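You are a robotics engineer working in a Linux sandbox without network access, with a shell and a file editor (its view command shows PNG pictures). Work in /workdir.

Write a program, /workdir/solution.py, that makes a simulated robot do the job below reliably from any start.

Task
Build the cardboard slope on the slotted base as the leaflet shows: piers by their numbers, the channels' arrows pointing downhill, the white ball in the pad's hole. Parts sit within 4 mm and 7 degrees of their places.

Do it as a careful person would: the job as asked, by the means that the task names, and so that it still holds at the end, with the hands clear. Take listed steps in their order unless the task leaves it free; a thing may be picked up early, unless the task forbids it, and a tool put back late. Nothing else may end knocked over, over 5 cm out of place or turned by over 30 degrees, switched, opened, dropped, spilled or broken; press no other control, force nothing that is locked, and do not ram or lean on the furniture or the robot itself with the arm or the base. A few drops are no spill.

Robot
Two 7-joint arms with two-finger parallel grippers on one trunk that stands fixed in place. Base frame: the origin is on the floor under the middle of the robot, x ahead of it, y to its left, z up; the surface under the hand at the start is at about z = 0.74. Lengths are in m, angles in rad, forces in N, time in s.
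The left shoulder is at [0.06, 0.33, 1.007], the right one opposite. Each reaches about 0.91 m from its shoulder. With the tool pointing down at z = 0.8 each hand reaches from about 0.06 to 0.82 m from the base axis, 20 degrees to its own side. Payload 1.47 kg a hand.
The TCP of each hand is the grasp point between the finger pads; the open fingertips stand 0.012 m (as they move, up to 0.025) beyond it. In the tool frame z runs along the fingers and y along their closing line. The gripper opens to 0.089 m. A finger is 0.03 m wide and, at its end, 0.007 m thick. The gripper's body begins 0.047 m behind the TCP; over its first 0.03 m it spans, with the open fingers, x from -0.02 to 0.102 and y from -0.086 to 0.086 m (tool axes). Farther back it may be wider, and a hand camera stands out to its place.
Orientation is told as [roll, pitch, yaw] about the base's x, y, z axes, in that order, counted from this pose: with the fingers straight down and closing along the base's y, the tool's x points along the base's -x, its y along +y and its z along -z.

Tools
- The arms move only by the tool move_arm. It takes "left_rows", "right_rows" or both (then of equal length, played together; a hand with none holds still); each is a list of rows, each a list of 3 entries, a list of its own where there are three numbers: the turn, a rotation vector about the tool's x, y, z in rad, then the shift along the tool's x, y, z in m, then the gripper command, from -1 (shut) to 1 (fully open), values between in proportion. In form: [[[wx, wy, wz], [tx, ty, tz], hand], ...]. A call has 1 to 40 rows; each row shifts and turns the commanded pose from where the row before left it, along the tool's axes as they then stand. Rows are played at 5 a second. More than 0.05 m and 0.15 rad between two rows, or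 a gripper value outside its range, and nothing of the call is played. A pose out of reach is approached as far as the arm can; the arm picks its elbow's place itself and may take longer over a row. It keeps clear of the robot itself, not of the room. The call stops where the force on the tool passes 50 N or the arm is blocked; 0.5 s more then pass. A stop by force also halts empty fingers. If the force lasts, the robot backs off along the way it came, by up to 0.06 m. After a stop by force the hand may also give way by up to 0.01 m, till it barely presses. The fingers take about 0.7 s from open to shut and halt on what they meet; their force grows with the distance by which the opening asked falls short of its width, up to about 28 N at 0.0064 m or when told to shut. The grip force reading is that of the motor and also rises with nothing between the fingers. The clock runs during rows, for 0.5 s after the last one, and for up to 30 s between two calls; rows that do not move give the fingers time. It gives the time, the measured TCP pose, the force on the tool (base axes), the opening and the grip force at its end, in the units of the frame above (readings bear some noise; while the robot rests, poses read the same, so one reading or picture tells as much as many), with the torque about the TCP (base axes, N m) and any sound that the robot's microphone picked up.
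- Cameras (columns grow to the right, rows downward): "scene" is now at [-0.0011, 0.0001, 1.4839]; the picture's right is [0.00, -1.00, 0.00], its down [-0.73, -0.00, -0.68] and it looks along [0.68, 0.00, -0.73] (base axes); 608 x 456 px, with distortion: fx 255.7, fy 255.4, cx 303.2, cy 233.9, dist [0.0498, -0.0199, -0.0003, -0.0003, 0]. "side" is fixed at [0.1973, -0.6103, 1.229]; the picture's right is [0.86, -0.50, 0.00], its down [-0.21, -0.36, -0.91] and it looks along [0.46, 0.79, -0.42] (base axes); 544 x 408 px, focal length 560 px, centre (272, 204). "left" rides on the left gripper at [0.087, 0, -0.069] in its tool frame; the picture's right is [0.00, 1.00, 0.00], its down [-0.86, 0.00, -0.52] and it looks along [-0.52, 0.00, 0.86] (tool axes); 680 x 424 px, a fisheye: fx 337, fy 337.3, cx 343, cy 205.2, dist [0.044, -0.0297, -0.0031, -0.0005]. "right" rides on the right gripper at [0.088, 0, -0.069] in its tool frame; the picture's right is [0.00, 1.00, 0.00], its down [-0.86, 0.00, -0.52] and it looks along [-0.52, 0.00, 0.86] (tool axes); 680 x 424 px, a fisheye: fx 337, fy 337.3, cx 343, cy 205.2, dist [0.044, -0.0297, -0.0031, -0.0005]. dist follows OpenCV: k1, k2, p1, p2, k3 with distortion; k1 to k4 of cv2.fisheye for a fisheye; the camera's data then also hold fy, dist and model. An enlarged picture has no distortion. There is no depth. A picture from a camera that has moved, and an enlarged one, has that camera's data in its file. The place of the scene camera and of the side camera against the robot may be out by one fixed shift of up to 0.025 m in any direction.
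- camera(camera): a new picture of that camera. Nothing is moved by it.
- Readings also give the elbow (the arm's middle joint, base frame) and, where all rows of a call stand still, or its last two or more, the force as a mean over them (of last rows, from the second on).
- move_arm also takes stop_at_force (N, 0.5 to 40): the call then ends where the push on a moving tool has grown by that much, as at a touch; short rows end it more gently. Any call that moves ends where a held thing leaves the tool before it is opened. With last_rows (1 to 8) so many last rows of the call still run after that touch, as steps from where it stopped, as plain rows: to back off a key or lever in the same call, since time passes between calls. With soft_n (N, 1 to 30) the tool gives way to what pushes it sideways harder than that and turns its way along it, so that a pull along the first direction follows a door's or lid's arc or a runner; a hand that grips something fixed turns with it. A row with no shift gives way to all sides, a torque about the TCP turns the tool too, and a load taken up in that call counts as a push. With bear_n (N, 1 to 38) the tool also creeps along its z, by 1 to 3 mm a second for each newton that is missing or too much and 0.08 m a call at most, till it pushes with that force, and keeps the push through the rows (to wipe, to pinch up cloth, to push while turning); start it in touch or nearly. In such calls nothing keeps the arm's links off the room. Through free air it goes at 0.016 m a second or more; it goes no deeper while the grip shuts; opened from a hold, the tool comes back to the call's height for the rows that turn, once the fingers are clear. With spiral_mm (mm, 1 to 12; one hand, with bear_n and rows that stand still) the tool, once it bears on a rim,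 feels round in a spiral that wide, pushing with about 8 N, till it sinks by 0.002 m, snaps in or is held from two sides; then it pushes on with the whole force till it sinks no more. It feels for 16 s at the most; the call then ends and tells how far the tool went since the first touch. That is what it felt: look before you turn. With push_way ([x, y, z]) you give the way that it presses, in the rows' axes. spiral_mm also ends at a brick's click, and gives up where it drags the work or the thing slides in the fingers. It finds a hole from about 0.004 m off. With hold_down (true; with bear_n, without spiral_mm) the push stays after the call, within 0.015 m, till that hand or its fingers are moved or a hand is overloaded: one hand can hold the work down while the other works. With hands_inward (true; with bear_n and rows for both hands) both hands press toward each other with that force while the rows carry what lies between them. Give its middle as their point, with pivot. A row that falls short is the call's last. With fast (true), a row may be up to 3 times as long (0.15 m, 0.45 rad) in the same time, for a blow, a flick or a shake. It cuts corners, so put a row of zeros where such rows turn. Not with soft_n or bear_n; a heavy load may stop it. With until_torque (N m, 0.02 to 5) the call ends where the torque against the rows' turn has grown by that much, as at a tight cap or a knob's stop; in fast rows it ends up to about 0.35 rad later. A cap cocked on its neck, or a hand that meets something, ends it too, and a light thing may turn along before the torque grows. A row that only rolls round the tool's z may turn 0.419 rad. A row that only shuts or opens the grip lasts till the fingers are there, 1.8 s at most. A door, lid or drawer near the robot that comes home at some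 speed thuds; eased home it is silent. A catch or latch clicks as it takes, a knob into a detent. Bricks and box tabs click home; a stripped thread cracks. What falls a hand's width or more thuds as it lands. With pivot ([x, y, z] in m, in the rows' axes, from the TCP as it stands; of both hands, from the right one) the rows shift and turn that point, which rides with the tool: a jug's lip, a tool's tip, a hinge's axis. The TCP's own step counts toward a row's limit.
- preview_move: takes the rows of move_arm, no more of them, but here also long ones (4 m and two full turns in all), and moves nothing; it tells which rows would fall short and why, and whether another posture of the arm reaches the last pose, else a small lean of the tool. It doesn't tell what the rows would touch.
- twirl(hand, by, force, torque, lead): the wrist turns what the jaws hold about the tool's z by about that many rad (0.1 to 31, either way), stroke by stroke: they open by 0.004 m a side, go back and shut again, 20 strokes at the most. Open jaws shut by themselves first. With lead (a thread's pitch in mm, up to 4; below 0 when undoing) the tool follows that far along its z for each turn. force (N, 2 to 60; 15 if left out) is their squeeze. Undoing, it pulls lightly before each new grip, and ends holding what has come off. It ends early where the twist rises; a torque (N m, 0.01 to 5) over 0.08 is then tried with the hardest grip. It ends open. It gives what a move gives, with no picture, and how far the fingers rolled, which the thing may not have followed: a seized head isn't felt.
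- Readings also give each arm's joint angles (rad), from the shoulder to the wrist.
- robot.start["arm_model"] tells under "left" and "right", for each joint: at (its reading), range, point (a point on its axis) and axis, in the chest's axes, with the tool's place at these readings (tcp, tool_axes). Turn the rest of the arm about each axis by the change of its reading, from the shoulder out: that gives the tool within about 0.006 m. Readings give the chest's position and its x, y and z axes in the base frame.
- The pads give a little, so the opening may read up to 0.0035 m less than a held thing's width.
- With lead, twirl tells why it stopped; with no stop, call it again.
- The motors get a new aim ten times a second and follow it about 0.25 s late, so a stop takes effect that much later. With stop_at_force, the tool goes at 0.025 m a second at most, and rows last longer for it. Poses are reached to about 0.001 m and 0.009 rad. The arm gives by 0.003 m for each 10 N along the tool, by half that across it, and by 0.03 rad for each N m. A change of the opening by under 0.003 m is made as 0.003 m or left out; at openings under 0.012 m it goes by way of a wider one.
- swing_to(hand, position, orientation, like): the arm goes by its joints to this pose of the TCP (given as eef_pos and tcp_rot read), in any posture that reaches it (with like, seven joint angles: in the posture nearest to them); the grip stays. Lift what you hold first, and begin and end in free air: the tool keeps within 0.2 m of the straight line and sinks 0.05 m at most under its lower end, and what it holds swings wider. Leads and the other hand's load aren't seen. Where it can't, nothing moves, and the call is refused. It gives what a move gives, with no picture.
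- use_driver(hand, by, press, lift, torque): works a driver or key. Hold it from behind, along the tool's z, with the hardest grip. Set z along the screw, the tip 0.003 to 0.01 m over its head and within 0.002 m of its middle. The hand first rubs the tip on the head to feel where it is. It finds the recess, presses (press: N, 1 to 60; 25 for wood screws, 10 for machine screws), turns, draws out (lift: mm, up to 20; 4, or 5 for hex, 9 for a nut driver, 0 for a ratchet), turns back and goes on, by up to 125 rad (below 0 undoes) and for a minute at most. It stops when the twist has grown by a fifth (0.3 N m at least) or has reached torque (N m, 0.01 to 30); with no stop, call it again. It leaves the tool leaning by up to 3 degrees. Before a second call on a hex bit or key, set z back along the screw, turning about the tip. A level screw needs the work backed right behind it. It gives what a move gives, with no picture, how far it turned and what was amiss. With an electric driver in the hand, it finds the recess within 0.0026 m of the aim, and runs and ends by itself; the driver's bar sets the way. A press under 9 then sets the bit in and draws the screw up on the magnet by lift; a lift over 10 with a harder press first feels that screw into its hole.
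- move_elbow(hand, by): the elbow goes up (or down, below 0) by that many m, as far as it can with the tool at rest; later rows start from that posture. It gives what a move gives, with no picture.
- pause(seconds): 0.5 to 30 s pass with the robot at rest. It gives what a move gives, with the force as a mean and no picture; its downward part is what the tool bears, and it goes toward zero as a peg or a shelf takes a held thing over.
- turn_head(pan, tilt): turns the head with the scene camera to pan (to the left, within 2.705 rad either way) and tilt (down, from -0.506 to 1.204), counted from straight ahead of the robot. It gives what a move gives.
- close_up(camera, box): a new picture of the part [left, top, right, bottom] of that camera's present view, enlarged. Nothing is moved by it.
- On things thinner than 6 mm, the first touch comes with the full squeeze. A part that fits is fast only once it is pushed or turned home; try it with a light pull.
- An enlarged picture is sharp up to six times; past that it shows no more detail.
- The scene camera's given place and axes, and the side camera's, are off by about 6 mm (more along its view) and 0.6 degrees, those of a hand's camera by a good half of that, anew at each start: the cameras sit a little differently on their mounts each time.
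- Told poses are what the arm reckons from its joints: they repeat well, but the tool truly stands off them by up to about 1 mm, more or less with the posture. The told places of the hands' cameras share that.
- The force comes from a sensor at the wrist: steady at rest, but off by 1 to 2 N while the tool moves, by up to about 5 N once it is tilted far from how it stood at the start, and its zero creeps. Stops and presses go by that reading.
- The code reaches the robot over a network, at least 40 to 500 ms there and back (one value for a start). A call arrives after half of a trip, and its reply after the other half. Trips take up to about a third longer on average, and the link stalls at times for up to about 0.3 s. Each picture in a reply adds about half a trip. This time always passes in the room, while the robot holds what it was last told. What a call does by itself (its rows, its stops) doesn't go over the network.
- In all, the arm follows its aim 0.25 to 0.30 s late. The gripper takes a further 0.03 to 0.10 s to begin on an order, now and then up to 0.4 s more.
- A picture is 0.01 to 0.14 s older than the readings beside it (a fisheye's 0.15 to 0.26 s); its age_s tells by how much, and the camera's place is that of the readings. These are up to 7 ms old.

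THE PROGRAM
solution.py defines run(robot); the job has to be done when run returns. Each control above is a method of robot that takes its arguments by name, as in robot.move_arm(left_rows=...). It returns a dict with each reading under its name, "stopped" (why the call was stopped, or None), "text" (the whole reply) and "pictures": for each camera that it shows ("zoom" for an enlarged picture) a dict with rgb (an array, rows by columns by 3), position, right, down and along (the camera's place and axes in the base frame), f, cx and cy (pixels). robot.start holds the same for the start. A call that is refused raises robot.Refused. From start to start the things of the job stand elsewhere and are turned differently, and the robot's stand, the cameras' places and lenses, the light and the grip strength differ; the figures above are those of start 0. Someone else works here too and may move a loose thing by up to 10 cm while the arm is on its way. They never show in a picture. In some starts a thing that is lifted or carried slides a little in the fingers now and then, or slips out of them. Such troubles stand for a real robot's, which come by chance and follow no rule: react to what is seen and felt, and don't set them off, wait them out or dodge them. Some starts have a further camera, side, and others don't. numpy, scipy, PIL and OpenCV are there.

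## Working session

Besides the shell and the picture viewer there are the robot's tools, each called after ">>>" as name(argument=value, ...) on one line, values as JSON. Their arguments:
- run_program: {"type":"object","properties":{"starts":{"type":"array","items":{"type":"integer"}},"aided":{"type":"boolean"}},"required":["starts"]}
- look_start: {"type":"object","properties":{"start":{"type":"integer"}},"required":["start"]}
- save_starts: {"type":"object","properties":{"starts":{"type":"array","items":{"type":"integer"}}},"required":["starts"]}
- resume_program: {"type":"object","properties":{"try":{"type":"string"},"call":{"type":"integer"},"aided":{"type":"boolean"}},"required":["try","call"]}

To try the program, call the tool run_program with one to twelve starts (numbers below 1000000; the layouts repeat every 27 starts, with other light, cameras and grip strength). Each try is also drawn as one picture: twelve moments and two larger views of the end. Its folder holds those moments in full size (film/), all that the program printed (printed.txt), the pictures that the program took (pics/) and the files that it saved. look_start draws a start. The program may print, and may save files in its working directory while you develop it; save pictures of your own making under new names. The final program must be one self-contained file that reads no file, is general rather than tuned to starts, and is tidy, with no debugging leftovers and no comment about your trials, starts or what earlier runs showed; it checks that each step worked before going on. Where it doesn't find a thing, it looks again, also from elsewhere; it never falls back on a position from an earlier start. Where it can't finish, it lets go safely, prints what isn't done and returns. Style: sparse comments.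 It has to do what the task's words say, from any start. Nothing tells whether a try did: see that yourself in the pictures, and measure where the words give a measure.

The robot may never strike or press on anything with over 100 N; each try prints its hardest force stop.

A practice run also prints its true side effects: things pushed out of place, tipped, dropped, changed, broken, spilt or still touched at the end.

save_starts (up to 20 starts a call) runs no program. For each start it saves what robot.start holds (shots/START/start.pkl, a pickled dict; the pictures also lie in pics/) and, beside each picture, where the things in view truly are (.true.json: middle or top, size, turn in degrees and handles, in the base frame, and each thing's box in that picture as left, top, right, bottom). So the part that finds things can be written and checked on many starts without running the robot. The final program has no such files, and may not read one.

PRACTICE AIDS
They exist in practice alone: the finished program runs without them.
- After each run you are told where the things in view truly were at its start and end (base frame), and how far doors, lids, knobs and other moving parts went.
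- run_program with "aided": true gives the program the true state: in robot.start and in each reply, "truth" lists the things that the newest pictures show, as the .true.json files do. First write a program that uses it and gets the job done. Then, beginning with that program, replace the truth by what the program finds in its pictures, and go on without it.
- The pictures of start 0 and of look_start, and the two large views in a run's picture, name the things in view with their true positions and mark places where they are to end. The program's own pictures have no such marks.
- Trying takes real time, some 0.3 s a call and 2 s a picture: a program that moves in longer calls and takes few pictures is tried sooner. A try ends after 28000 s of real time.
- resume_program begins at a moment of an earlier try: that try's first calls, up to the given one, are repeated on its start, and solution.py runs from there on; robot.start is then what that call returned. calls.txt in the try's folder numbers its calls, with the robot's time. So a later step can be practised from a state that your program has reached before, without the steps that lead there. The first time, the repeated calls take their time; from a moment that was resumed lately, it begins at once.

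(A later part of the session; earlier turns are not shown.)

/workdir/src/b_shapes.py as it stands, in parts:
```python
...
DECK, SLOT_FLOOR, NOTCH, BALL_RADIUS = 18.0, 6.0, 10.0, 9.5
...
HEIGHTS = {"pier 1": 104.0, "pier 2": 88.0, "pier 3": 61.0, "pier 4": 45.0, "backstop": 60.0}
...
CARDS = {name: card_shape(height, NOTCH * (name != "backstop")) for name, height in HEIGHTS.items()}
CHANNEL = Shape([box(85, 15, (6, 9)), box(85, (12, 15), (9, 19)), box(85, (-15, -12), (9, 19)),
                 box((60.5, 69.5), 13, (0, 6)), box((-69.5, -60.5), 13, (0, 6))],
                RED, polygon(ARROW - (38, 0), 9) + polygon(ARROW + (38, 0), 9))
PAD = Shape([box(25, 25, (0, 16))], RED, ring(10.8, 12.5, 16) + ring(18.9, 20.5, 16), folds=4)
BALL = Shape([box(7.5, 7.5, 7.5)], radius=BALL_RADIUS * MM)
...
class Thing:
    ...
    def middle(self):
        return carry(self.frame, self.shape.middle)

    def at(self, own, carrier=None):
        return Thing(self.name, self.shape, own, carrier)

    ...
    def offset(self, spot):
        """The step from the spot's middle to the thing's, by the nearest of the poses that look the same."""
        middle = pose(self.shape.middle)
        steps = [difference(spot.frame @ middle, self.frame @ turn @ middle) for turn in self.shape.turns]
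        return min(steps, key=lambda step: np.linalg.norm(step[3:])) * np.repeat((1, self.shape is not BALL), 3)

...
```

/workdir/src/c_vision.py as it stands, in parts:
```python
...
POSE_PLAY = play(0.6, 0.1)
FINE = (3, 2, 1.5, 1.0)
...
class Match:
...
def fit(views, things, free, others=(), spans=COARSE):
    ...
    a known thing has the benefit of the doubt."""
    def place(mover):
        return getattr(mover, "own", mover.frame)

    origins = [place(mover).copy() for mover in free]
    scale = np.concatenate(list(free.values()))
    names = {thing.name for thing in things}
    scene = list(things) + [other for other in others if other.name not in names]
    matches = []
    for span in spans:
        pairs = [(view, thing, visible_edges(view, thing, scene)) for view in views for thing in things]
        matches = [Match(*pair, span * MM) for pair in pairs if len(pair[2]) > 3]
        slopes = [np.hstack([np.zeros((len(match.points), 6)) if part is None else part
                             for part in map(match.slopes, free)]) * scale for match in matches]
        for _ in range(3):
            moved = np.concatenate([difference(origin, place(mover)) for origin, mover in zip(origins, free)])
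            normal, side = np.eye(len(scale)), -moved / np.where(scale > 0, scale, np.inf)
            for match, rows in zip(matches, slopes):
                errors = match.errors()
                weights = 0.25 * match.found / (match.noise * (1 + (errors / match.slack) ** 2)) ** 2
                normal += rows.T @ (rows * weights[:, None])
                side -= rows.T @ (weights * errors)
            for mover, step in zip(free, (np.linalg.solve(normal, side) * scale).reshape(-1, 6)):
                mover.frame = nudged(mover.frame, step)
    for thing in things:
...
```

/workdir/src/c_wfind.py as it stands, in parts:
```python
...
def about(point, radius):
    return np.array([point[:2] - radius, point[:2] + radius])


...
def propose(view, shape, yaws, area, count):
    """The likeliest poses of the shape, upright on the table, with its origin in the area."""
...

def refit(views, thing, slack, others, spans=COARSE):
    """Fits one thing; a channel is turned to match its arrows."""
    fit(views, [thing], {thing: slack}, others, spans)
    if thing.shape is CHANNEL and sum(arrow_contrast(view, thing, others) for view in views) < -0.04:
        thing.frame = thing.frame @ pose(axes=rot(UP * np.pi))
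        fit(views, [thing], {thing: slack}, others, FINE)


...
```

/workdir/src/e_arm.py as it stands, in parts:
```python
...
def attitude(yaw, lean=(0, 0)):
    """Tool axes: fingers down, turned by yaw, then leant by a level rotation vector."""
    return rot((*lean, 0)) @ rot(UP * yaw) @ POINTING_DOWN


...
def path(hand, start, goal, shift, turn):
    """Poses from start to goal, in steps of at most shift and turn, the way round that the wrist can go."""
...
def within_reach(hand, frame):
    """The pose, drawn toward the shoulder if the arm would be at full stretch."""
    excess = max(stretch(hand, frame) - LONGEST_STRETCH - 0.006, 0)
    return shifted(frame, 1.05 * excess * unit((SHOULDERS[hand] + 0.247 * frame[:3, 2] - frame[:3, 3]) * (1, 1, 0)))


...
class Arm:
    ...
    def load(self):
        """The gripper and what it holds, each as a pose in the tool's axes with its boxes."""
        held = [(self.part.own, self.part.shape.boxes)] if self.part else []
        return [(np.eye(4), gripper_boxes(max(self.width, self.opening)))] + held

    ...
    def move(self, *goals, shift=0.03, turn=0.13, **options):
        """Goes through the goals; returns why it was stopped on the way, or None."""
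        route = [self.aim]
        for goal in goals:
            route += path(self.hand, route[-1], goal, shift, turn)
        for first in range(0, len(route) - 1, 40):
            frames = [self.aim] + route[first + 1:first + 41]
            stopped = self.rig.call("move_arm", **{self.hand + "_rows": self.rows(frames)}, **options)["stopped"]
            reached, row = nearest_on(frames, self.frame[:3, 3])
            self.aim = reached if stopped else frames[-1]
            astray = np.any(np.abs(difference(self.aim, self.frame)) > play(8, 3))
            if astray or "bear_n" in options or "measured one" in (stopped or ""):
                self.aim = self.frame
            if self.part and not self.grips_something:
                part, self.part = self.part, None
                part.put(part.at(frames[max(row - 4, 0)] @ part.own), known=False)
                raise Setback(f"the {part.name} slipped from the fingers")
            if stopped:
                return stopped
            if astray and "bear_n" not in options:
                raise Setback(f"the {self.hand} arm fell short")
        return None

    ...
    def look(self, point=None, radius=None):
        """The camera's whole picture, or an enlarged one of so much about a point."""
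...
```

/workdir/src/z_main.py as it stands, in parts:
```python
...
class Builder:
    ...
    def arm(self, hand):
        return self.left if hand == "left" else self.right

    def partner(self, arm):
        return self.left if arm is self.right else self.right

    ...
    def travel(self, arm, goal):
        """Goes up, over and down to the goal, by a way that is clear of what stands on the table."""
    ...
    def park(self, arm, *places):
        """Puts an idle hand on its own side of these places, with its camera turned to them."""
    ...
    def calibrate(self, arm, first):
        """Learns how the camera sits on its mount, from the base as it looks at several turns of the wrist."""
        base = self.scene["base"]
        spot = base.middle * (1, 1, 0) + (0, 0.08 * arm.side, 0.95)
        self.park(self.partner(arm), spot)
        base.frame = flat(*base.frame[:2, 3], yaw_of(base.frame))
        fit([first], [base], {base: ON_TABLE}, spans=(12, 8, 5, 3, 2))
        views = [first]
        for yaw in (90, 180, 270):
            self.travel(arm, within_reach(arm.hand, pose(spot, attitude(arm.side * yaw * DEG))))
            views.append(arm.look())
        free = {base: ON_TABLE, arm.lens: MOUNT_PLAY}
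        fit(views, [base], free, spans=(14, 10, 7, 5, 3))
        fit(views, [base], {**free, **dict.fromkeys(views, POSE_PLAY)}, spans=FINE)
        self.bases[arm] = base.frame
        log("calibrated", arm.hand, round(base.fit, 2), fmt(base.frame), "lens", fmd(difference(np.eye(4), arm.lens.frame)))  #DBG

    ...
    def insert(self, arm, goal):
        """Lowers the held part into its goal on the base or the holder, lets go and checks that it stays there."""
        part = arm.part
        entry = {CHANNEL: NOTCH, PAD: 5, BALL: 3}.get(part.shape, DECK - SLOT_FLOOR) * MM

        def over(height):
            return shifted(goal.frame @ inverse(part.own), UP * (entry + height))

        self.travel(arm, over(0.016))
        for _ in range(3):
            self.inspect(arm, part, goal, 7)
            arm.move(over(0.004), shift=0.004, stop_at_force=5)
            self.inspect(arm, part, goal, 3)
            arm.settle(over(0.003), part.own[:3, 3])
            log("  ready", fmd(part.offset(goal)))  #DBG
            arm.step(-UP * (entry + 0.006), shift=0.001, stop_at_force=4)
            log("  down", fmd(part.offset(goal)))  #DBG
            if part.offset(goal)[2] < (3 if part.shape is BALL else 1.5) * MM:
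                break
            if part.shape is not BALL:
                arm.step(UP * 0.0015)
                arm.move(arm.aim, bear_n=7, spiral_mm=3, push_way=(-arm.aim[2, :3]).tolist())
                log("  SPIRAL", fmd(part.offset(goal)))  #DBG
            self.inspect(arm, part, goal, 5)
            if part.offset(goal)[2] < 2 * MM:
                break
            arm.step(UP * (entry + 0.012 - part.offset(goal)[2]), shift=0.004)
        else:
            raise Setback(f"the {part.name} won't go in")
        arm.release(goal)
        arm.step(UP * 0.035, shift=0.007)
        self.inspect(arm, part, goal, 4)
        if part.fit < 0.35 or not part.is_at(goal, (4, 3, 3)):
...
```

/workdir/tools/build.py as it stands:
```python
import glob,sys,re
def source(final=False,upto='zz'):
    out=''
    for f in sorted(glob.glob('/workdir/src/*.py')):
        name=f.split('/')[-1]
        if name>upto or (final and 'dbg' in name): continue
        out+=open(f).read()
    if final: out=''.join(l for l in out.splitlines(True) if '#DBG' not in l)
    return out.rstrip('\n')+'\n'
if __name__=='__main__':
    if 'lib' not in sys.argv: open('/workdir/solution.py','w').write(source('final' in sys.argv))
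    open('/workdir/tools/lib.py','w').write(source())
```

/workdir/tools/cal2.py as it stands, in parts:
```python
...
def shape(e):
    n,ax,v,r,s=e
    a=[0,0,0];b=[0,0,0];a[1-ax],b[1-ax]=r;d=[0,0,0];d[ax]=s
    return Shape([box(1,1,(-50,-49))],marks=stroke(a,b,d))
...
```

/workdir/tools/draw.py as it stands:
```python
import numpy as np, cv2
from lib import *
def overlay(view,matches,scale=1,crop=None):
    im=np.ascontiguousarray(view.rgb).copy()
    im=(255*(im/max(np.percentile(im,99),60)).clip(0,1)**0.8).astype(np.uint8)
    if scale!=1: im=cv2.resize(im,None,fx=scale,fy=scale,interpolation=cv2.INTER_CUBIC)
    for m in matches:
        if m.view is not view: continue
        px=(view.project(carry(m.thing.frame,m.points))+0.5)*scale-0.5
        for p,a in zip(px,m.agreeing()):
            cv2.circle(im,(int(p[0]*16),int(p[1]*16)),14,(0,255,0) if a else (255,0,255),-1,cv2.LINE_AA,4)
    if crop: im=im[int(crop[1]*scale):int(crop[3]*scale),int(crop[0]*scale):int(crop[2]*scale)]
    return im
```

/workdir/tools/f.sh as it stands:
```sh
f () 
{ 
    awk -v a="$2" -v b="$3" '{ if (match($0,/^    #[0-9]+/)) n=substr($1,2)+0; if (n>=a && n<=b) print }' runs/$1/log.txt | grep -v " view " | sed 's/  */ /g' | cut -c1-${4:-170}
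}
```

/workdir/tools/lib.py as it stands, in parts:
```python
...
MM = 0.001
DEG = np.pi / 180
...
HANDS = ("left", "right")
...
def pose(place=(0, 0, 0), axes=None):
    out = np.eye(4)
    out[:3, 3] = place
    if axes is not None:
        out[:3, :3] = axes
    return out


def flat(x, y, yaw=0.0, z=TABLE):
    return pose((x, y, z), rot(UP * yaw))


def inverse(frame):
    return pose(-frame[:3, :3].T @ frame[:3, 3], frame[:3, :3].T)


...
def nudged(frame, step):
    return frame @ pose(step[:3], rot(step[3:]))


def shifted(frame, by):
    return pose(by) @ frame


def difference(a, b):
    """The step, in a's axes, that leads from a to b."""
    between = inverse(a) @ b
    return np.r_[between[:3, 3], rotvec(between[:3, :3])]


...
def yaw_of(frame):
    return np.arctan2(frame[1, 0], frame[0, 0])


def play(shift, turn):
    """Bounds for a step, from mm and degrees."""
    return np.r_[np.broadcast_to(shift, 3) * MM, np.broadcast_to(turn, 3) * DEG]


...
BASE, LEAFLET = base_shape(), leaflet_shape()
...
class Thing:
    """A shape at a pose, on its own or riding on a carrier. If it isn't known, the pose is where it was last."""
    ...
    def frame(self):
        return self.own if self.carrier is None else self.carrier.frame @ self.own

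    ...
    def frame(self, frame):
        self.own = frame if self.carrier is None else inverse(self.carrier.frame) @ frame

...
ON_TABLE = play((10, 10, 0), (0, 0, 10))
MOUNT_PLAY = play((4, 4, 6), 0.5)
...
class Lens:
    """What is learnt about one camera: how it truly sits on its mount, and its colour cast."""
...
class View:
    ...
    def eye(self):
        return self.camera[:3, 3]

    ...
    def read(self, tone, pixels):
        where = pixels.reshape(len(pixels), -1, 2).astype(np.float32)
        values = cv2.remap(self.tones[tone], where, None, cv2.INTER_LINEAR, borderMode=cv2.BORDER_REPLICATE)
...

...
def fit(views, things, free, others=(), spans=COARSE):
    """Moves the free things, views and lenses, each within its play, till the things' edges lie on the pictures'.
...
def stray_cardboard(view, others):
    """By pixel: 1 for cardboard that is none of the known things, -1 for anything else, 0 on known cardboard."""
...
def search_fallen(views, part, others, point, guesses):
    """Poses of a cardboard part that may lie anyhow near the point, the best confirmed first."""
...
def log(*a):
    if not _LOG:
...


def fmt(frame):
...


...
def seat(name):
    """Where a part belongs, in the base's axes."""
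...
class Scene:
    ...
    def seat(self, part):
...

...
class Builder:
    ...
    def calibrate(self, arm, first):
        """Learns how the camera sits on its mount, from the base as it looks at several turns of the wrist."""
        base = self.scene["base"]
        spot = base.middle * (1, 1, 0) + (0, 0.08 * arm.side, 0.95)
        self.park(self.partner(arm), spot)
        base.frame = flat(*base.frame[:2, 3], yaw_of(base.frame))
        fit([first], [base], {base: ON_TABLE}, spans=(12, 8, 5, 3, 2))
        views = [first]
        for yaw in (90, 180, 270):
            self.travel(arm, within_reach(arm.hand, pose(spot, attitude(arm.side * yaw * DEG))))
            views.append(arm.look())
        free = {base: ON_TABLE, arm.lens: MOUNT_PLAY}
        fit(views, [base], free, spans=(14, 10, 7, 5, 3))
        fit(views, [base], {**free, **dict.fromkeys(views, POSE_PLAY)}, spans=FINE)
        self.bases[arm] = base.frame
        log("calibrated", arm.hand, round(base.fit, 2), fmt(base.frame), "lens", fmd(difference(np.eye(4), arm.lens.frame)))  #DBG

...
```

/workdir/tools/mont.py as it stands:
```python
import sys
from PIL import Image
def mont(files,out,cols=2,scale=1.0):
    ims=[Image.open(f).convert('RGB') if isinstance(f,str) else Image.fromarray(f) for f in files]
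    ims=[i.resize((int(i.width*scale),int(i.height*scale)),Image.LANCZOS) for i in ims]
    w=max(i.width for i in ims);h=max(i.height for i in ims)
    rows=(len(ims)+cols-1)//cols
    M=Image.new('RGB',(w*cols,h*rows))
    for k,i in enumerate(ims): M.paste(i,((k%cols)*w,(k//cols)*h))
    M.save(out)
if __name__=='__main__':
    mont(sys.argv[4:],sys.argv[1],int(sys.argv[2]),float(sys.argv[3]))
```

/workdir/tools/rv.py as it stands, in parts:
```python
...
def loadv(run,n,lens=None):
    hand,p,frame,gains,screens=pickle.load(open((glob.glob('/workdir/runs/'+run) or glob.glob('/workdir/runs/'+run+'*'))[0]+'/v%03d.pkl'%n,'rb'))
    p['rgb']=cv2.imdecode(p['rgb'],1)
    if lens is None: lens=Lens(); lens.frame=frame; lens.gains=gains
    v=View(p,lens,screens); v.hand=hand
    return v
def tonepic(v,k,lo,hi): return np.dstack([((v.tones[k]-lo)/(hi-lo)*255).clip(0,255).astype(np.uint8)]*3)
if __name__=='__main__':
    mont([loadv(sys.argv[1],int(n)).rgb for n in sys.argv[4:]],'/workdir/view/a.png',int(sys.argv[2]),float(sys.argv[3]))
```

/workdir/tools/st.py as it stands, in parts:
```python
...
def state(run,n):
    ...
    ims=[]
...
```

View /workdir/view/a.png

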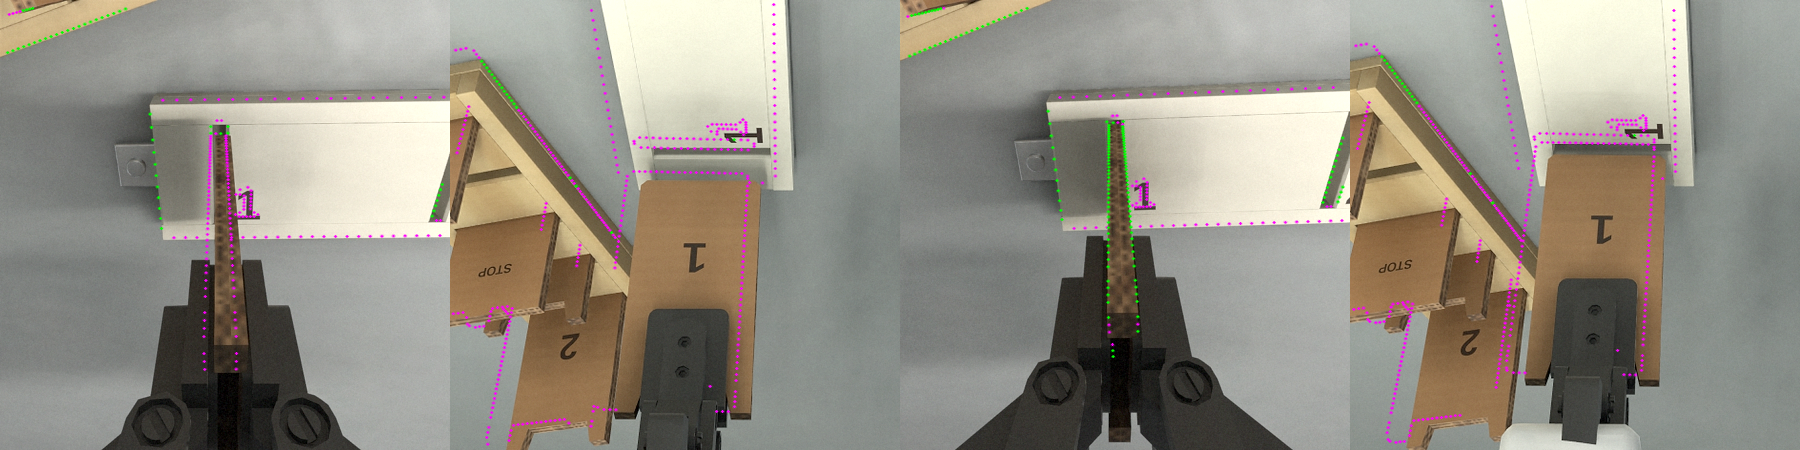

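```bash
cd /workdir; sed -n 1,22p runs/019_start8/log.txt | cut -c1-150; cat > tools/t10.py <<'E'
from rv import *
import lib; lib.log=lambda *a:None
def calviews(run,hand):
    L=open(glob.glob('/workdir/runs/'+run)[0]+'/log.txt').read().splitlines()
    nums=[];first={}
    for l in L:
        if ' view ' in l:
            n,h=int(l.split()[2]),l.split()[3]; first.setdefault(h,n); nums.append(n)
        if l.startswith('seek base'): b=[float(x) for x in l.replace('[',' ').replace(']',' ').split()[3:]]
        if l.startswith('calibrated '+hand): break
    lens=Lens(); vs=[loadv(run,n,lens) for n in [first[hand]]+nums[-3:]]
    return vs,lens,flat(b[0]*MM,b[1]*MM,b[5]*DEG)
if __name__=='__main__':
    vs,lens,b=calviews('019_start8','right'); base=Thing('base',BASE,b)
    fit([vs[0]],[base],{base:ON_TABLE},spans=(12,8,5,3,2)); print(base.fit,fmt(base.frame) if 0 else base.frame[:3,3])
    m0=fit(vs,[base],{base:play(0,0)},spans=(2,)); ims=[overlay(v,m0,0.7) for v in vs]
    free={base:ON_TABLE,lens:MOUNT_PLAY}
    m=fit(vs,[base],free,spans=(14,10,7,5,3)); print(base.fit,difference(np.eye(4),lens.frame))
    mont(ims+[overlay(v,m,0.7) for v in vs],'/workdir/view/a.png',4,1.0)
E
cd tools; python t10.py
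```

```text
    #1 1s r [ 451.4 -100.8 1100.1] y0.1 l[ 0. -0.] w88.9/0 F[ 0.   0.2 -0.5] e-0.32 J[ 0.5 -0.1  0.   1.7  0.   1.5 -2.6]  
    #2 2s l [ 246.   557.4 1099.2] y0.0 l[ 0. -0.] w88.9/0 F[0.  0.5 0.1] e0.25 J[-0.7 -0.6 -0.1  2.2 -0.1  1.6  2.3]  
    #3 4s r [ 550.2 -200.  1080.2] y-4.8 l[ 0.3 -4.7] w88.9/0 F[-0.2  0.  -0.4] e-0.31 J[ 0.4  0.  -0.1  1.7 -0.   1.3 -2.8]  
    #4 10s l [ 550.   199.9 1079.9] y5.2 l[-0.1 -4.8] w88.9/0 F[-0.1  0.2 -0.3] e0.31 J[ 0.1  0.   0.1  1.7 -0.   1.3 -2.8]  
    #5 view 1 left
    #6 view 2 right
seek base 1.0 [607.5  80.7 742.5] [  0.3  -0.2 -89.9]
seek leaflet 1 0.94 [ 850.1 -488.7  740. ] [ -0.   -0.1 -90. ]
seek leaflet 2 0.86 [837.8 105.1 740. ] [  0.    0.  -87.1]
seek holder 0.88 [711.7 314.6 740.1] [ -0.3   0.1 -72.7]
    #7 21s l [ 509.   339.8 1049.8] y-89.7 l[-15.1  -0.2] w88.9/0 F[ 0.2  1.  -0.2] e0.34 J[-0.1 -0.1 -0.   1.9  0.3  1.4  1.4]  
    #8 25s r [609.2   0.7 949. ] y-90.2 l[-0.5 -0.4] w88.9/0 F[ 0.3 -0.1 -0.2] e-0.21 J[ 0.6  0.6 -0.1  1.2  0.1  1.3 -1.1]  
    #9 view 3 right
    #10 28s r [609.    0.2 949.2] y179.6 l[-0.1 -0.3] w88.9/0 F[ 0.   0.5 -0.3] e-0.19 J[ 0.8  0.7 -0.4  1.2  0.2  1.3  0.4]  
    #11 view 4 right
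    #12 32s r [608.8   0.2 949.5] y89.7 l[-0.2 -0.2] w88.9/0 F[ 0.  -0.2 -0.2] e-0.17 J[ 1.   0.7 -0.7  1.2  0.4  1.4  1.9]  
    #13 view 5 right
calibrated right 0.78 [606.   83.6 740. ] [  0.    0.  -88.9] lens [-3.   2.7  7.6] [-0.   0.  -0.9]
    #14 40s r [ 550.  -200.4 1079.3] y-5.4 l[-0.1 -5.1] w88.9/0 F[-0.2 -0.1 -1.2] e-0.31 J[ 0.5  0.  -0.3  1.7 -0.   1.3 -2.8]  
    #15 view 6 right
seek pad 1.0 [ 574.6 -230.6  740. ] [-0. -0. 66.]
    #16 view 7 right
0.7674943566591422 [0.61 0.09 0.74]
0.6395663956639567 [-0.01 -0.    0.01 -0.01  0.01 -0.01]
```

View /workdir/view/a.png

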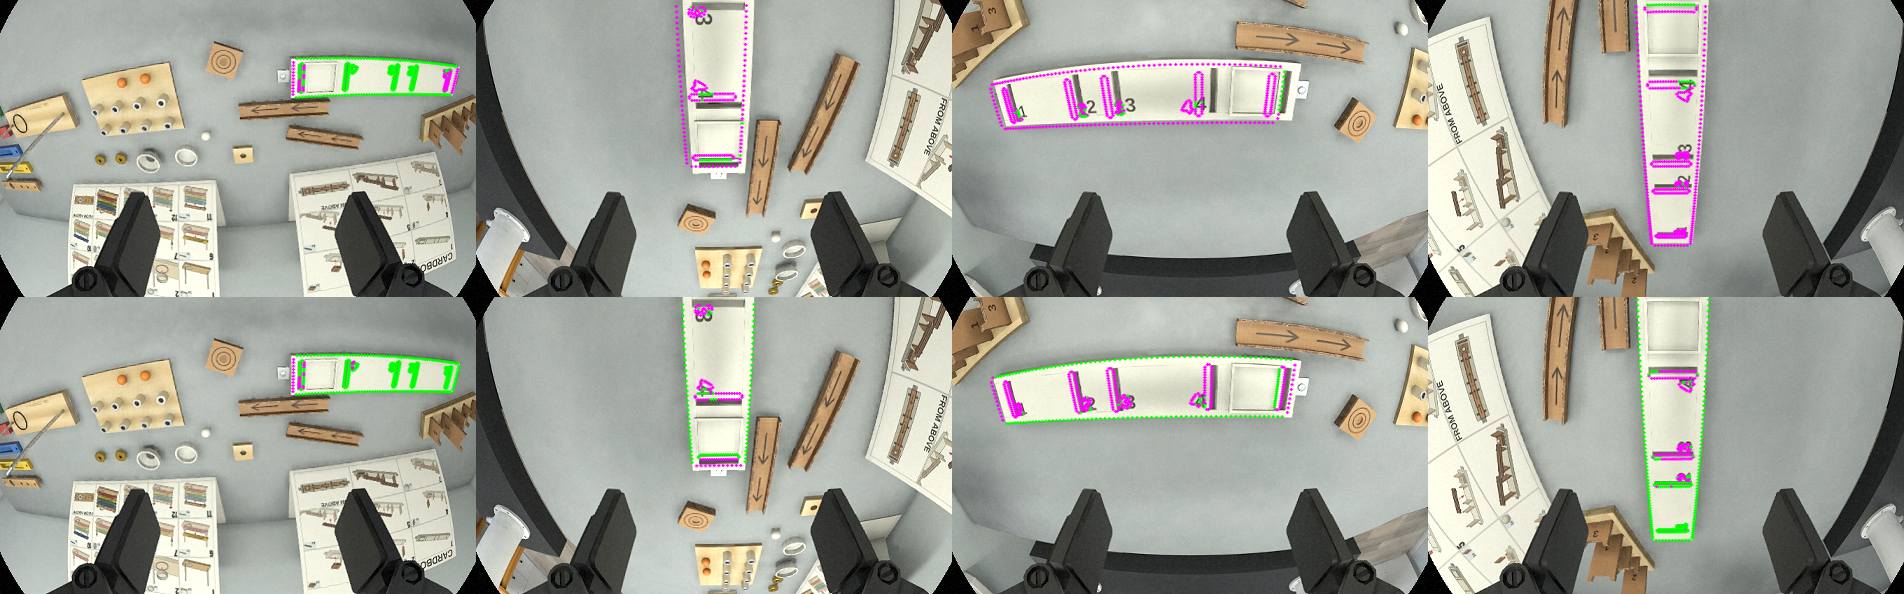

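```bash
cd /workdir; python - <<'E'
def sub(path,a,b,n=1):
    s=open(path).read(); assert s.count(a)>=1,(path,a); open(path,'w').write(s.replace(a,b) if n==0 else s.replace(a,b,n))
V,W,M='src/c_vision.py','src/c_wfind.py','src/z_main.py'
sub(V,"""    def place(mover):
        return getattr(mover, "own", mover.frame)

    origins = [place(mover).copy() for mover in free]
""","""    origins = [getattr(mover, "own", np.eye(4)) for mover in free]
""")
sub(V,"""            moved = np.concatenate([difference(origin, place(mover)) for origin, mover in zip(origins, free)])
""","""            moved = np.concatenate([difference(origin, getattr(mover, "own", mover.frame))
                                    for origin, mover in zip(origins, free)])
""")
sub(W,'''def refit(views''','''def fit_mount(views, base):
    """Fits the base, and the way that the views' camera sits on its mount."""
    base.frame = flat(*base.frame[:2, 3], yaw_of(base.frame))
    for view in views:
        seen = propose(view, BASE, yaw_of(base.frame) + np.arange(-3, 4) * DEG, about(base.middle, 0.03), 1)[0]
        view.frame = inverse(view.camera) @ base.frame @ inverse(seen) @ view.camera
        fit([view], [base], {view: play(12, 1.5)}, spans=(7, 5, 3, 2))
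    fit(views, [base], {base: ON_TABLE, views[0].lens: MOUNT_PLAY, **dict.fromkeys(views, POSE_PLAY)}, spans=(4,) + FINE)


def refit(views''')
s=open(M).read()
a=s.index("        spot = base.middle * (1, 1, 0)"); b=s.index("        self.bases[arm] = base.frame")
s=s[:a]+'''        self.park(self.partner(arm), base.middle)
        views = [first]
        for yaw, aside in ((90, 0), (180, 0.08), (270, 0.16)):
            spot = (*base.middle[:2] + (0, aside * arm.side), 0.95)
            self.travel(arm, within_reach(arm.hand, pose(spot, attitude(arm.side * yaw * DEG))))
            views.append(arm.look())
        fit_mount(views, base)
'''+s[b:]
open(M,'w').write(s)
E
python tools/build.py; cat > tools/t11.py <<'E'
from t10 import *
import time
r=np.random.default_rng(1)
for d in sorted(glob.glob('/workdir/runs/01[89]_*')):
  for hand in HANDS:
    out=[]
    for k in range(3):
        vs,lens,b=calviews(d.split('/')[-1],hand); base=Thing('base',BASE,b)
        e=r.normal(size=6)*play(4.5,.45)*(k>0)
        for v in vs: v.told=nudged(v.told,e)
        base.frame=shifted(b,np.r_[r.normal(size=2)*5*MM*(k>0),0])
        t=time.time(); fit_mount(vs,base)
        out.append('%.2f %s %.1f'%(base.fit,np.round(base.frame[:2,3]*1000,1),yaw_of(base.frame)/DEG))
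    print(d[-7:],hand[0],*out,'%.1fs'%(time.time()-t))
E
cd tools; python t11.py
```

```text
_start0 l 1.00 [560.1 131.1] -90.0 1.00 [559.8 131. ] -90.1 1.00 [560.2 131.1] -89.9 0.3s
_start0 r 1.00 [557.3 130.5] -89.9 1.00 [557.  130.5] -89.8 1.00 [557.3 130.5] -89.9 0.3s
start26 l 1.00 [608.8 -20.1] -89.9 1.00 [608.6 -20.1] -90.0 1.00 [608.4 -20.1] -90.1 0.3s
start26 r 0.99 [610.  -19.9] -90.0 0.99 [610.2 -19.9] -90.0 0.99 [610.  -19.9] -90.0 0.3s
_start4 l 1.00 [558.3 -21.6] -90.1 1.00 [558.6 -21.6] -90.0 1.00 [558.  -21.6] -90.3 0.3s
_start4 r 0.99 [558.7 -19.9] -89.9 0.99 [558.9 -19.8] -90.0 0.99 [559.7 -19.8] -90.5 0.3s
_start1 l 1.00 [558.  128.9] -90.0 1.00 [557.6 128.9] -90.3 1.00 [557.8 128.9] -90.2 0.3s
_start1 r 0.99 [558.9 130.8] -90.0 0.99 [558.9 130.8] -90.0 0.99 [559.2 130.8] -90.1 0.3s
start10 l 1.00 [558.7  28.6] -90.0 1.00 [558.2  28.6] -90.2 1.00 [559.   28.6] -89.8 0.3s
start10 r 0.99 [558.4  30.5] -89.8 0.99 [558.3  30.5] -89.8 0.99 [558.9  30.5] -90.1 0.3s
start11 l 1.00 [559.   28.8] -90.2 1.00 [559.4  28.8] -90.0 1.00 [558.5  28.8] -90.5 0.3s
start11 r 1.00 [558.5  29.6] -90.2 1.00 [558.   29.6] -89.9 1.00 [559.   29.6] -90.4 0.3s
start12 l 1.00 [558.8  29.6] -89.8 1.00 [558.8  29.6] -89.8 1.00 [558.4  29.7] -90.0 0.3s
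start12 r 0.99 [559.1  30.2] -90.0 0.99 [558.8  30.2] -89.8 0.99 [558.6  30.2] -89.7 0.3s
start13 l 1.00 [559.6  30.7] -89.9 1.00 [559.   30.7] -90.2 1.00 [560.2  30.7] -89.5 0.3s
start13 r 0.99 [559.6  30.2] -89.8 0.99 [560.1  30.2] -90.1 0.99 [560.1  30.2] -90.1 0.3s
_start2 l 1.00 [557.6  29.2] -90.0 1.00 [557.5  29.2] -90.0 1.00 [557.2  29.2] -90.2 0.3s
_start2 r 0.99 [559.4  30.8] -90.1 0.99 [559.5  30.8] -90.2 0.99 [559.5  30.8] -90.1 0.3s
_start3 l 0.99 [558.2  29.2] -90.1 0.99 [558.4  29.2] -90.0 0.99 [558.3  29.2] -90.1 0.3s
_start3 r 0.99 [558.7  30.4] -89.9 0.99 [558.8  30.4] -89.9 0.99 [558.9  30.4] -90.0 0.3s
_start5 l 1.00 [558.2  79.6] -89.8 1.00 [558.4  79.6] -89.6 1.00 [556.6  79.7] -90.8 0.3s
_start5 r 1.00 [558.5  80.6] -89.9 1.00 [558.6  80.6] -89.9 1.00 [558.   80.6] -89.6 0.3s
_start6 l 1.00 [559.4  30.3] -89.8 1.00 [558.9  30.3] -90.1 1.00 [558.9  30.3] -90.1 0.3s
_start6 r 0.99 [558.5  29.6] -90.0 0.99 [558.6  29.6] -90.1 0.99 [558.8  29.6] -90.1 0.3s
_start7 l 1.00 [558.8  29.7] -89.8 1.00 [558.5  29.7] -90.0 1.00 [558.2  29.7] -90.2 0.3s
_start7 r 1.00 [559.2  30.2] -90.1 1.00 [558.6  30.1] -89.7 0.81 [559.5  29.5] -90.3 0.3s
_start8 l 1.00 [609.3  78.3] -90.1 1.00 [609.6  78.4] -89.9 1.00 [609.6  78.3] -89.8 0.3s
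_start8 r 0.99 [608.6  80.2] -90.0 0.99 [607.9  80.2] -89.7 0.99 [608.1  80.2] -89.8 0.3s
_start9 l 1.00 [557.5 128.9] -90.2 1.00 [557. 129.] -90.6 1.00 [557.1 129. ] -90.5 0.3s
_start9 r 1.00 [558.5 131. ] -90.1 1.00 [559.2 131. ] -90.4 1.00 [558.9 131. ] -90.2 0.3s
```

```bash
cd /workdir; python - <<'E'
def sub(path,a,b,n=1):
    s=open(path).read(); assert s.count(a)>=1,(path,a); open(path,'w').write(s.replace(a,b) if n==0 else s.replace(a,b,n))
W='src/c_wfind.py'
s=open(W).read(); a=s.index("    for view in views:\n        seen = propose"); b=s.index("\n\ndef refit")
s=s[:a]+'''    free = {base: ON_TABLE, views[0].lens: MOUNT_PLAY, **dict.fromkeys(views, POSE_PLAY)}
    for _ in range(3):
        for view in views:
            seen = propose(view, BASE, yaw_of(base.frame) + np.arange(-3, 4) * DEG, about(base.middle, 0.03), 1)[0]
            view.frame = view.frame @ inverse(view.camera) @ base.frame @ inverse(seen) @ view.camera
            fit([view], [base], {view: play(12, 1.5)}, spans=(7, 5, 3, 2))
        fit(views, [base], free, spans=(4,) + FINE)
        if base.fit > 0.92:
            return
'''+s[b:]
open(W,'w').write(s)
E
python tools/build.py; cd tools; python t11.py | grep -c "0\.[0-8][0-9] \["; cd ..; source tools/f.sh; f 019_start5 143 146; f 019_start5 197 203; echo; f 019_start10 128 132; echo; f 019_start13 190 199; echo; f 019_start12 176 198 200
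```

```text
0
 #143 273s r [ 533.5 -258.9 879. ] y110.2 l[0.4 0.3] w62.1/0 F[-0.4 0. 0.3] e-0.31 J[ 0.4 0.1 -0.2 2.1 0.1 0.9 1.3] 
 confirm pad 1.0 [-0.6 1.1 1. ] [-0.4 -0. -0. ] vs truth [-1.2 0.4 0.4]
 #145 278s r [ 532.9 -257.4 783.2] y110.2 l[-0. 0.1] w62.1/0 F[0. 0. 0.4] e-0.29 J[ 0.4 0.3 -0.2 2.2 0.1 0.6 1.3] {'stop_at_force': 6} 
 confirm pad 0.0 [0. 0. 0.] [0. 0. 0.] vs truth [-59.2 10.4 0.4]
SETBACK pad the pad isn't where it was
FIND pad [ 533. -260. 748.]
 #197 393s l [ 559.2 -105.4 805.9] y-178.9 l[0.6 0.2] w12.1/0 F[-0.5 -0.2 -0.2] e0.16 J[ 0.7 0.8 -0. 1.3 0. 1. 0.7] 
 #198 396s l [ 556.3 -109.1 837.1] y-178.9 l[0.1 0.1] w12.1/0 F[-0.5 -0.2 -0.4] e0.16 J[ 0.7 0.8 -0. 1.2 0. 1.1 0.7] 
 inspect backstop base 0.92 [-1.7 -3.3 0.3] [ 0. 0. -0.1] part 0.81 [-0.1 0. -0.1] [-0. -0.1 0.1] dev [-0.1 0.1 -0.1] [-0. -0.1 0.1] vs truth [-1.4 0.9 0.2]
== lower channel right cost 7.8 grip [-21.8 0. 30.5] [180. 16. 180.] open 42 to base [556.1 36.6 783.7] [ 0. 8.3 -89.4]
 #201 400s l [ 556.2 -108.1 888.5] y-178.9 l[0.1 0.1] w12.1/0 F[-0.4 -0.4 -0.2] e0.17 J[ 0.7 0.8 -0. 1.2 0. 1.2 0.7] 
 #202 404s l [ 474.2 338.7 1040.6] y-90.4 l[-15.5 0.2] w88.4/0 F[-0.5 -0.1 -0.3] e0.35 J[ 0.3 -0.2 -0.4 2.1 0.2 1.3 1.4] 
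SETBACK lower channel the left arm fell short
== lower channel right cost 7.8 grip [-21.8 0. 30.5] [180. 16. 180.] open 42 to base [556.1 36.6 783.7] [ 0. 8.3 -89.4]
 #203 405s r [ 550. -485.2 1049.9] y90.0 l[15. 0.1] w88.7/0 F[0.1 0.3 0. ] e-0.38 J[-0.4 0.2 0. 1.6 0.2 1.5 1.1] 

 #128 224s l [552.4 44.1 890.7] y-176.7 l[ 0.3 -18.9] w11.8/0 F[ 0.2 0. -0.1] e0.25 J[ 0.7 0.3 -0.2 2.1 -0.3 0.6 0.8] 
 #129 226s l [690.3 258.9 887.7] y179.1 l[0.1 0.7] w20.0/0 F[0.3 0. 0.3] e0.29 J[ 0.2 0.7 -0.1 1.4 0.1 1.2 0. ] 
 holder fit 0.82 vs truth [-0.6 -1.7 0. ]
 confirm pier 4 0.37 [-2.9 1.1 -0. ] [-0. -0.2 -0.2] vs truth [-0.5 -0.9 -0.5]
 #131 230s l [687.6 256.4 819.2] y178.7 l[0.6 0.7] w20.0/0 F[ 0. 0.3 -0.1] e0.29 J[ 0.2 0.7 -0.1 1.4 0.1 1. 0. ] {'stop_at_force': 6} 
SETBACK pier 4 the left arm fell short
== pier 4 left cost 4.3 grip [ 0. 3.2 46.5] [180. -10. -90.] open 20 to base [557.4 -70.9 747.1] [ 0. 0. 89.7]
 #132 231s l [687.2 257.3 894.2] y178.7 l[0.6 0.6] w20.0/0 F[0.2 0.2 0.3] e0.29 J[ 0.2 0.6 -0.1 1.4 0.1 1.2 0. ] 

 inspect backstop base 0.78 [-1.4 0.2 0.3] [0. 0. 0.] part 0.91 [-0.4 -0.2 -0.3] [-0.3 0. -1.3] dev [ 0.1 -0.5 2. ] [-0. -0. -0.7] vs truth [-1.2 1.6 2.2]
 #191 414s l [ 556.4 -154.4 805.4] y-178.3 l[-0.1 -9.5] w12.1/0 F[ 0.4 0.1 -0.7] e0.15 J[ 0.8 0.9 0. 1.3 -0.2 0.9 0.9] 
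 #192 416s l [ 554. -154.3 834.4] y-178.3 l[-0.1 -9. ] w12.1/0 F[ 0. 0.4 -1. ] e0.15 J[ 0.8 0.8 0. 1.2 -0.2 1. 0.9] 
 inspect backstop base 0.80 [-1.4 0.2 -0. ] [0. 0. 0.1] part 0.94 [ 1.1 -0.6 -0.6] [ 0.1 -0.2 0.4] dev [ 1. -0.6 -0.6] [ 0.1 -0.2 0.4] vs truth [-1.4 0.8 -0.6]
== lower channel right cost 3.2 grip [18.4 0. 29.5] [180. -8. 180.] open 42 to base [558.8 -12.6 783.4] [ -0. 8.3 -90.2]
 #195 420s l [ 554.3 -154.4 889.4] y-178.3 l[-0.1 -9. ] w12.1/0 F[ 0.2 0.3 -0.4] e0.16 J[ 0.8 0.8 0.1 1.2 -0.2 1.1 0.9] 
 #196 424s l [ 521.8 340.1 1043.1] y-90.1 l[-15.1 0.5] w88.4/0 F[0.2 0.1 0.2] e0.34 J[ 0.2 -0. -0.3 1.9 0.3 1.4 1.4] 
 #197 425s r [ 546.2 -531.1 1044.1] y89.7 l[14.8 0.8] w88.7/0 F[-0.1 0. -0.4] e-0.36 J[ 0. 0.3 -0.6 1.5 0.4 1.6 0.9] 
 #198 431s r [ 721.7 -130.4 872.8] y-95.4 l[ 7.9 -0.2] w41.7/0 F[-0.5 0.2 -0.6] e-0.27 J[ 0.2 0.9 0. 1. 0.1 1.2 -1.3] 
SETBACK lower channel the right arm fell short
== lower channel right cost 3.2 grip [18.4 -0. 29.5] [180. 8. -0.] open 42 to base [558.8 -12.6 783.4] [ -0. 8.3 -90.2]
 #199 432s r [ 721.7 -130.1 893.1] y-95.5 l[ 7.9 -0.2] w41.7/0 F[-0.4 0.4 -0.3] e-0.27 J[ 0.2 0.9 0. 1. 0.1 1.2 -1.3] 

 #176 352s r [ 732. -157.4 884.4] y89.2 l[16.1 -0.5] w35.6/0 F[ 0.2 -0.6 0. ] e-0.27 J[ 0.3 0.9 -0.2 1.1 0.4 1.2 1.6] 
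 confirm lower channel 0.99 [ 0.8 -1.3 1.3] [-0. -0.5 -0.1] vs truth [ 0. -0.4 2.1]
 #178 357s r [ 730. -158.9 795.5] y89.1 l[15.6 -0.2] w35.6/0 F[-0.4 -0.5 0.2] e-0.27 J[ 0.3 0.9 -0.2 1.2 0.5 1. 1.5] {'stop_at_force': 6} 
 confirm lower channel 0.98 [ 0.5 -0.1 -0.3] [ 0.2 0.1 -0. ] vs truth [-0.1 -1. 1.9]
 #180 359s r [ 727.8 -157.5 794.7] y89.1 l[15.6 -0.2] w35.6/0 F[-0.1 -0.4 -0.1] e-0.27 J[ 0.3 0.9 -0.2 1.2 0.5 1. 1.5] 
 #181 362s r [ 727.9 -157.6 772. ] y89.1 l[15.6 -0.2] w35.6/0 F[-0.1 -0.4 0. ] e-0.27 J[ 0.3 1. -0.1 1.2 0.5 1. 1.5] {'stop_at_force': 5} 
 at grip [-0.1 0.3 -0.1] [-0.2 0.2 -0.1] 
 #182 363s r [ 728.1 -157.6 772.5] y89.1 l[15.6 -0.4] w30.0/22 F[-0.1 -0.5 0. ] e-0.27 J[ 0.3 1. -0.1 1.2 0.5 1. 1.5] 
 #183 365s r [ 727.8 -157.8 790.2] y89.1 l[15.6 -0.4] w30.0/22 F[ 0. -0.4 -0.4] e-0.27 J[ 0.3 0.9 -0.2 1.2 0.5 1. 1.5] 
 #184 368s r [559.3 -56.1 834.1] y89.8 l[23.4 0.1] w30.0/22 F[-0.2 -0.7 -0.3] e-0.26 J[ 0.4 0.4 -0. 2. 0.6 0.7 1.5] 
 inspect lower channel base 1.00 [-0.4 -0.3 0. ] [ 0. 0. -0.2] part 0.92 [-1.9 -0.4 -1.9] [-0. 0. -0.1] dev [-4. 0.3 23.2] [-0.2 -0.6 -0.1] vs truth [-0. 0.2 0.4]
 #186 371s r [560.7 -57.9 823.4] y89.8 l[23.4 0.1] w30.0/22 F[-0.2 -0.7 -0.1] e-0.26 J[ 0.4 0.4 -0. 2. 0.6 0.7 1.5] {'stop_at_force': 5} 
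 inspect lower channel base 1.00 [-0. -0.1 -0. ] [ 0. 0. -0.2] part 0.94 [1.5 0.5 1.1] [-0.4 -0.3 0. ] dev [ 0.4 2. 14.1] [-0.6 -0.9 -0.1] vs truth [-0.1 -1.2 0.6]
 #188 373s r [558.2 -56.4 822.6] y90.0 l[24.5 -0.9] w30.0/22 F[-0.3 -0.6 -0.1] e-0.26 J[ 0.4 0.4 -0. 2. 0.7 0.7 1.4] 
 ready [-1.3 -0.1 13.8] [ 0.4 0.2 -0. ]
 #189 377s r [559. -55.8 810.7] y90.0 l[24.4 -0.9] w30.0/22 F[ 0. -0.3 0.9] e-0.26 J[ 0.4 0.5 -0. 2. 0.7 0.6 1.4] {'stop_at_force': 4} stopped in row 15 (right hand): the force on the tool change
 down [-0.2 0.7 1.9] [ 0.4 0.1 -0. ]
 #190 378s r [558. -55.9 811.9] y90.1 l[24.4 -0.8] w30.0/22 F[-0.3 -0.5 0. ] e-0.26 J[ 0.4 0.4 -0. 2. 0.7 0.6 1.4] 
 #191 395s r [557.2 -53.3 810.6] y89.9 l[24.3 -1.3] w30.0/22 F[ 1. -2.6 7.8] e-0.26 J[ 0.4 0.4 -0. 2. 0.7 0.6 1.4] {'bear_n': 7, 'spiral_mm': 3, 'push_way': [0.4207439183957392, 0.012363217768552658, 
 TEXT the right tool went since the first touch: [-0.0017, 0.0023, 0.0]
 SPIRAL [-2.6 -0.9 1.3] [ 0.8 0. -0.1]
 inspect lower channel base 0.99 [-0.4 -0.5 0.2] [ 0. 0. -0.2] part 0.96 [ 1.2 -0.4 1. ] [ 0.7 -0.7 0.2] dev [-1.2 -1.1 2.1] [ 1.5 -0.6 -0. ] vs truth [-0.6 -2.6 2.3]
 #193 398s r [554.3 -52.3 824.7] y89.1 l[24.4 -1. ] w30.0/22 F[-0.3 -0.5 -0.1] e-0.26 J[ 0.4 0.4 -0. 2. 0.7 0.6 1.5] 
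 inspect lower channel base 1.00 [-0.5 -0.5 0.3] [ 0. 0. -0.2] part 0.99 [-1.8 0.2 -0.7] [-0.6 0.4 -0. ] dev [-5.8 -3.4 15.2] [ 0.4 -0.1 -0.8] vs truth [ 0.2 -0.7 1. ]
 #195 401s r [555.7 -53.4 821.2] y89.0 l[24.5 -0.6] w30.0/22 F[-0.2 -0.9 0.6] e-0.26 J[ 0.4 0.4 -0. 2. 0.7 0.7 1.5] {'stop_at_force': 5} stopped in row 3 (right hand): the force on the tool changed
 inspect lower channel base 1.00 [ 0. -0.2 0.3] [ 0. 0. -0.2] part 0.95 [ 0.8 -0.2 -0.1] [-0.2 -0. -0. ] dev [-4. -2.5 11.9] [-0.3 -0. -0.8] vs truth [ 0.3 -1.6 1.4]
 #197 402s r [557.3 -55.6 820.8] y90.0 l[24.8 -0.6] w30.0/22 F[ 0. -0.5 -0.4] e-0.26 J[ 0.4 0.4 -0. 2. 0.7 0.7 1.4] 
 #198 404s r [558.3 -55.9 821.9] y90.0 l[24.8 -0.6] w30.0/22 F[-0.2 -0.3 -0.1] e-0.26 J[ 0.4 0.4 -0. 2. 0.7 0.7 1.4] 
 ready [-1.8 -0.4 13.1] [0.1 0.3 0.2]
```

```bash
cd /workdir; cat > tools/downs.py <<'E'
import sys,glob,re,collections
D=collections.defaultdict(list)
for d in sorted(glob.glob('/workdir/runs/'+sys.argv[1]+'*')):
    if d.endswith('start8') and '019' in d: continue
    L=open(d+'/log.txt').read().splitlines()
    for i,l in enumerate(L):
        if l.startswith('=='): n=l[3:].split(' left')[0].split(' right')[0]
        if l.startswith('  down'):
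            z=re.findall(r'-?\d+\.?\d*',l)[2]; st='*' if 'stopped' in L[i-1] else ''
            sp=[re.findall(r'-?\d+\.?\d*',x)[2] for x in L[i:i+7] if 'SPIRAL' in x]
            D[n].append('%.1f'%float(z)+st+('>%.1f'%float(sp[0]) if sp else ''))
for n,v in D.items(): print(n,*v)
E
python tools/downs.py 019
```

```text
pier 1 9.1*>-0.4 -0.4 -0.0* 8.1*>-0.9 9.1*>-0.5 -0.4 -0.3 -0.8* -0.9 9.9*>0.5 -0.1*
pier 2 -0.6 -0.6 -0.1 -0.9 9.1*>-0.1 9.6*>0.4 -0.2 10.2*>-0.6 -0.7 -1.0 -0.6
pier 3 0.4* 8.8*>-0.3 -0.2* 0.1* -0.2* 0.0* 9.3*>-0.6 0.3* -0.3* -0.4* 10.0*>-0.0
pier 4 1.5*>1.2 1.6*>1.9 1.5* 5.0*>2.0 1.9*>1.8 10.7*>1.4 2.3*>1.9 1.8*>1.5 1.3* 2.2*>2.6 11.1*>1.4 1.7*>1.6 1.6*>1.3 1.5*>1.7
pad 2.3*>-1.2 2.6*>-0.9 -1.1 -0.3* 2.0*>-2.4 -0.7* 2.7*>-1.1 0.0* -0.9 2.3*>-4.2 -0.3*
lower channel 0.1 7.1*>3.8 0.6* -1.8 1.9*>1.3 8.2*>1.4 7.6*>1.2 0.5* 1.4* 1.0* 0.7* 1.1* 0.6* 1.4* 0.7
upper channel -0.7* 0.8 0.8* 1.0* 1.2* 1.1* 0.6* 1.1* 1.4* 0.9* 1.2*
ball 0.5* -0.5* 1.3* 0.1* 0.2 0.1* 1.2* 1.1* -0.4* 0.5* 0.1*
backstop 0.9* 11.5*>-0.3 9.6*>1.9 4.2*>4.0 10.6*>2.3 2.2*>2.0 1.7*>1.9 1.4* 1.9*>1.4 2.0*>1.7 10.6*>2.1 12.4*>0.4
```

```bash
cd /workdir; python - <<'E'
def sub(path,a,b,n=1):
    s=open(path).read(); assert s.count(a)>=1,(path,a); open(path,'w').write(s.replace(a,b) if n==0 else s.replace(a,b,n))
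A,M='src/e_arm.py','src/z_main.py'
sub(A,"""            astray = np.any(np.abs(difference(self.aim, self.frame)) > play(8, 3))
            if astray or "bear_n" in options or "measured one" in (stopped or ""):
""","""            miss = np.abs(difference(self.aim, self.frame))
            if np.any(miss > play(2.5, 1.5)) or "bear_n" in options or "measured one" in (stopped or ""):
""")
sub(A,"""            if astray and "bear_n" not in options:
""","""            if np.any(miss > play(15, 5)) and "bear_n" not in options:
""")
sub(M,"""        entry = {CHANNEL: NOTCH, PAD: 5, BALL: 3}.get(part.shape, DECK - SLOT_FLOOR) * MM
""","""        entry = {CHANNEL: NOTCH, PAD: 5, BALL: 3}.get(part.shape, DECK - SLOT_FLOOR) * MM
        sunk = 1.5 * MM if part.shape is PAD else 3.2 * MM
""")
sub(M,"if part.offset(goal)[2] < (3 if part.shape is BALL else 1.5) * MM:","if part.offset(goal)[2] < sunk:")
sub(M,"if part.offset(goal)[2] < 2 * MM:","if part.offset(goal)[2] < sunk:")
E
python tools/build.py; ls runs/019_start1/[fo]*.pkl runs/019_start10/[fo]*.pkl; cat > tools/tf.py <<'E'
from st import *
import time
def fallen(path):
    d,n=path.split('/')[-2],int(path[-7:-4])
    name,point,truth,frames=pickle.load(open(path,'rb'))
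    vs,W=state(d,n)
    for v,f in zip(vs,frames): v.frame=f
    part=W.pop(name); part=part.at(part.frame)
    for t in W.values(): t.known=True
    return vs,part,list(W.values()),point,truth,W
def tr(truth,part):
    w={'pi':'pier','ba':'backstop','lo':'channel','up':'channel','pa':'pad'}[part.name[:2]]
    r=[t for t in truth or [] if w in t['name'] and 'holder' not in t['name'] and 'centre' in t and (part.name not in CARDS or abs(max(t['size'])*1000-max(HEIGHTS[part.name],52))<.5)]
    return min(r,key=lambda t:np.linalg.norm(part.middle-t['centre'])) if r else None
if __name__=='__main__':
    ims=[]
    for p in sys.argv[2:]:
        vs,part,others,point,truth,W=fallen(p)
        t0=time.time()
        F=search_fallen(vs,part,others,point,[W['base'].frame@seat(part.name),part.frame])
        t=tr(truth,F[0])
        print(p[-22:],part.name,'%.1fs'%(time.time()-t0),[round(f.fit,2) for f in F[:4]],'err',t and np.round((F[0].middle-t['centre'])*1000,1),t and (t['yaw'],t['tilt']),np.round(Rotation.from_matrix(F[0].frame[:3,:3]).as_euler('xyz')/DEG))
        if sys.argv[1]!='-':
            m=fit(vs,[F[0]],{F[0]:play(0,0)},others,(1.5,))
            ims+=[overlay(v,m,420/v.size[0]) for v in vs]
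            if sys.argv[1]=='e': ims+=[cv2.resize(np.dstack([np.uint8(127+127*stray_cardboard(v,others))]*3),ims[-3+0].shape[1::-1]) for v in vs]
    if ims: mont(ims,'/workdir/view/a.png',3,1.0)
E
cd tools; python tf.py e ../runs/019_start1/f0$(ls ../runs/019_start1/f*.pkl | head -1 | sed 's/.*f0//')
```

```text
runs/019_start1/f061.pkl
runs/019_start1/f064.pkl
runs/019_start1/f070.pkl
runs/019_start1/f074.pkl
runs/019_start1/o060.pkl
runs/019_start1/o067.pkl
runs/019_start1/o068.pkl
runs/019_start1/o069.pkl
runs/019_start1/o073.pkl
runs/019_start1/o077.pkl
runs/019_start10/f035.pkl
runs/019_start10/o034.pkl
ns/019_start1/f061.pkl backstop 1.4s [np.float64(0.26), np.float64(0.25), np.float64(0.21), np.float64(0.21)] err [ 3.1 -0.2 -4.1] (-95.0, 0) [-90. -42.  85.]
```

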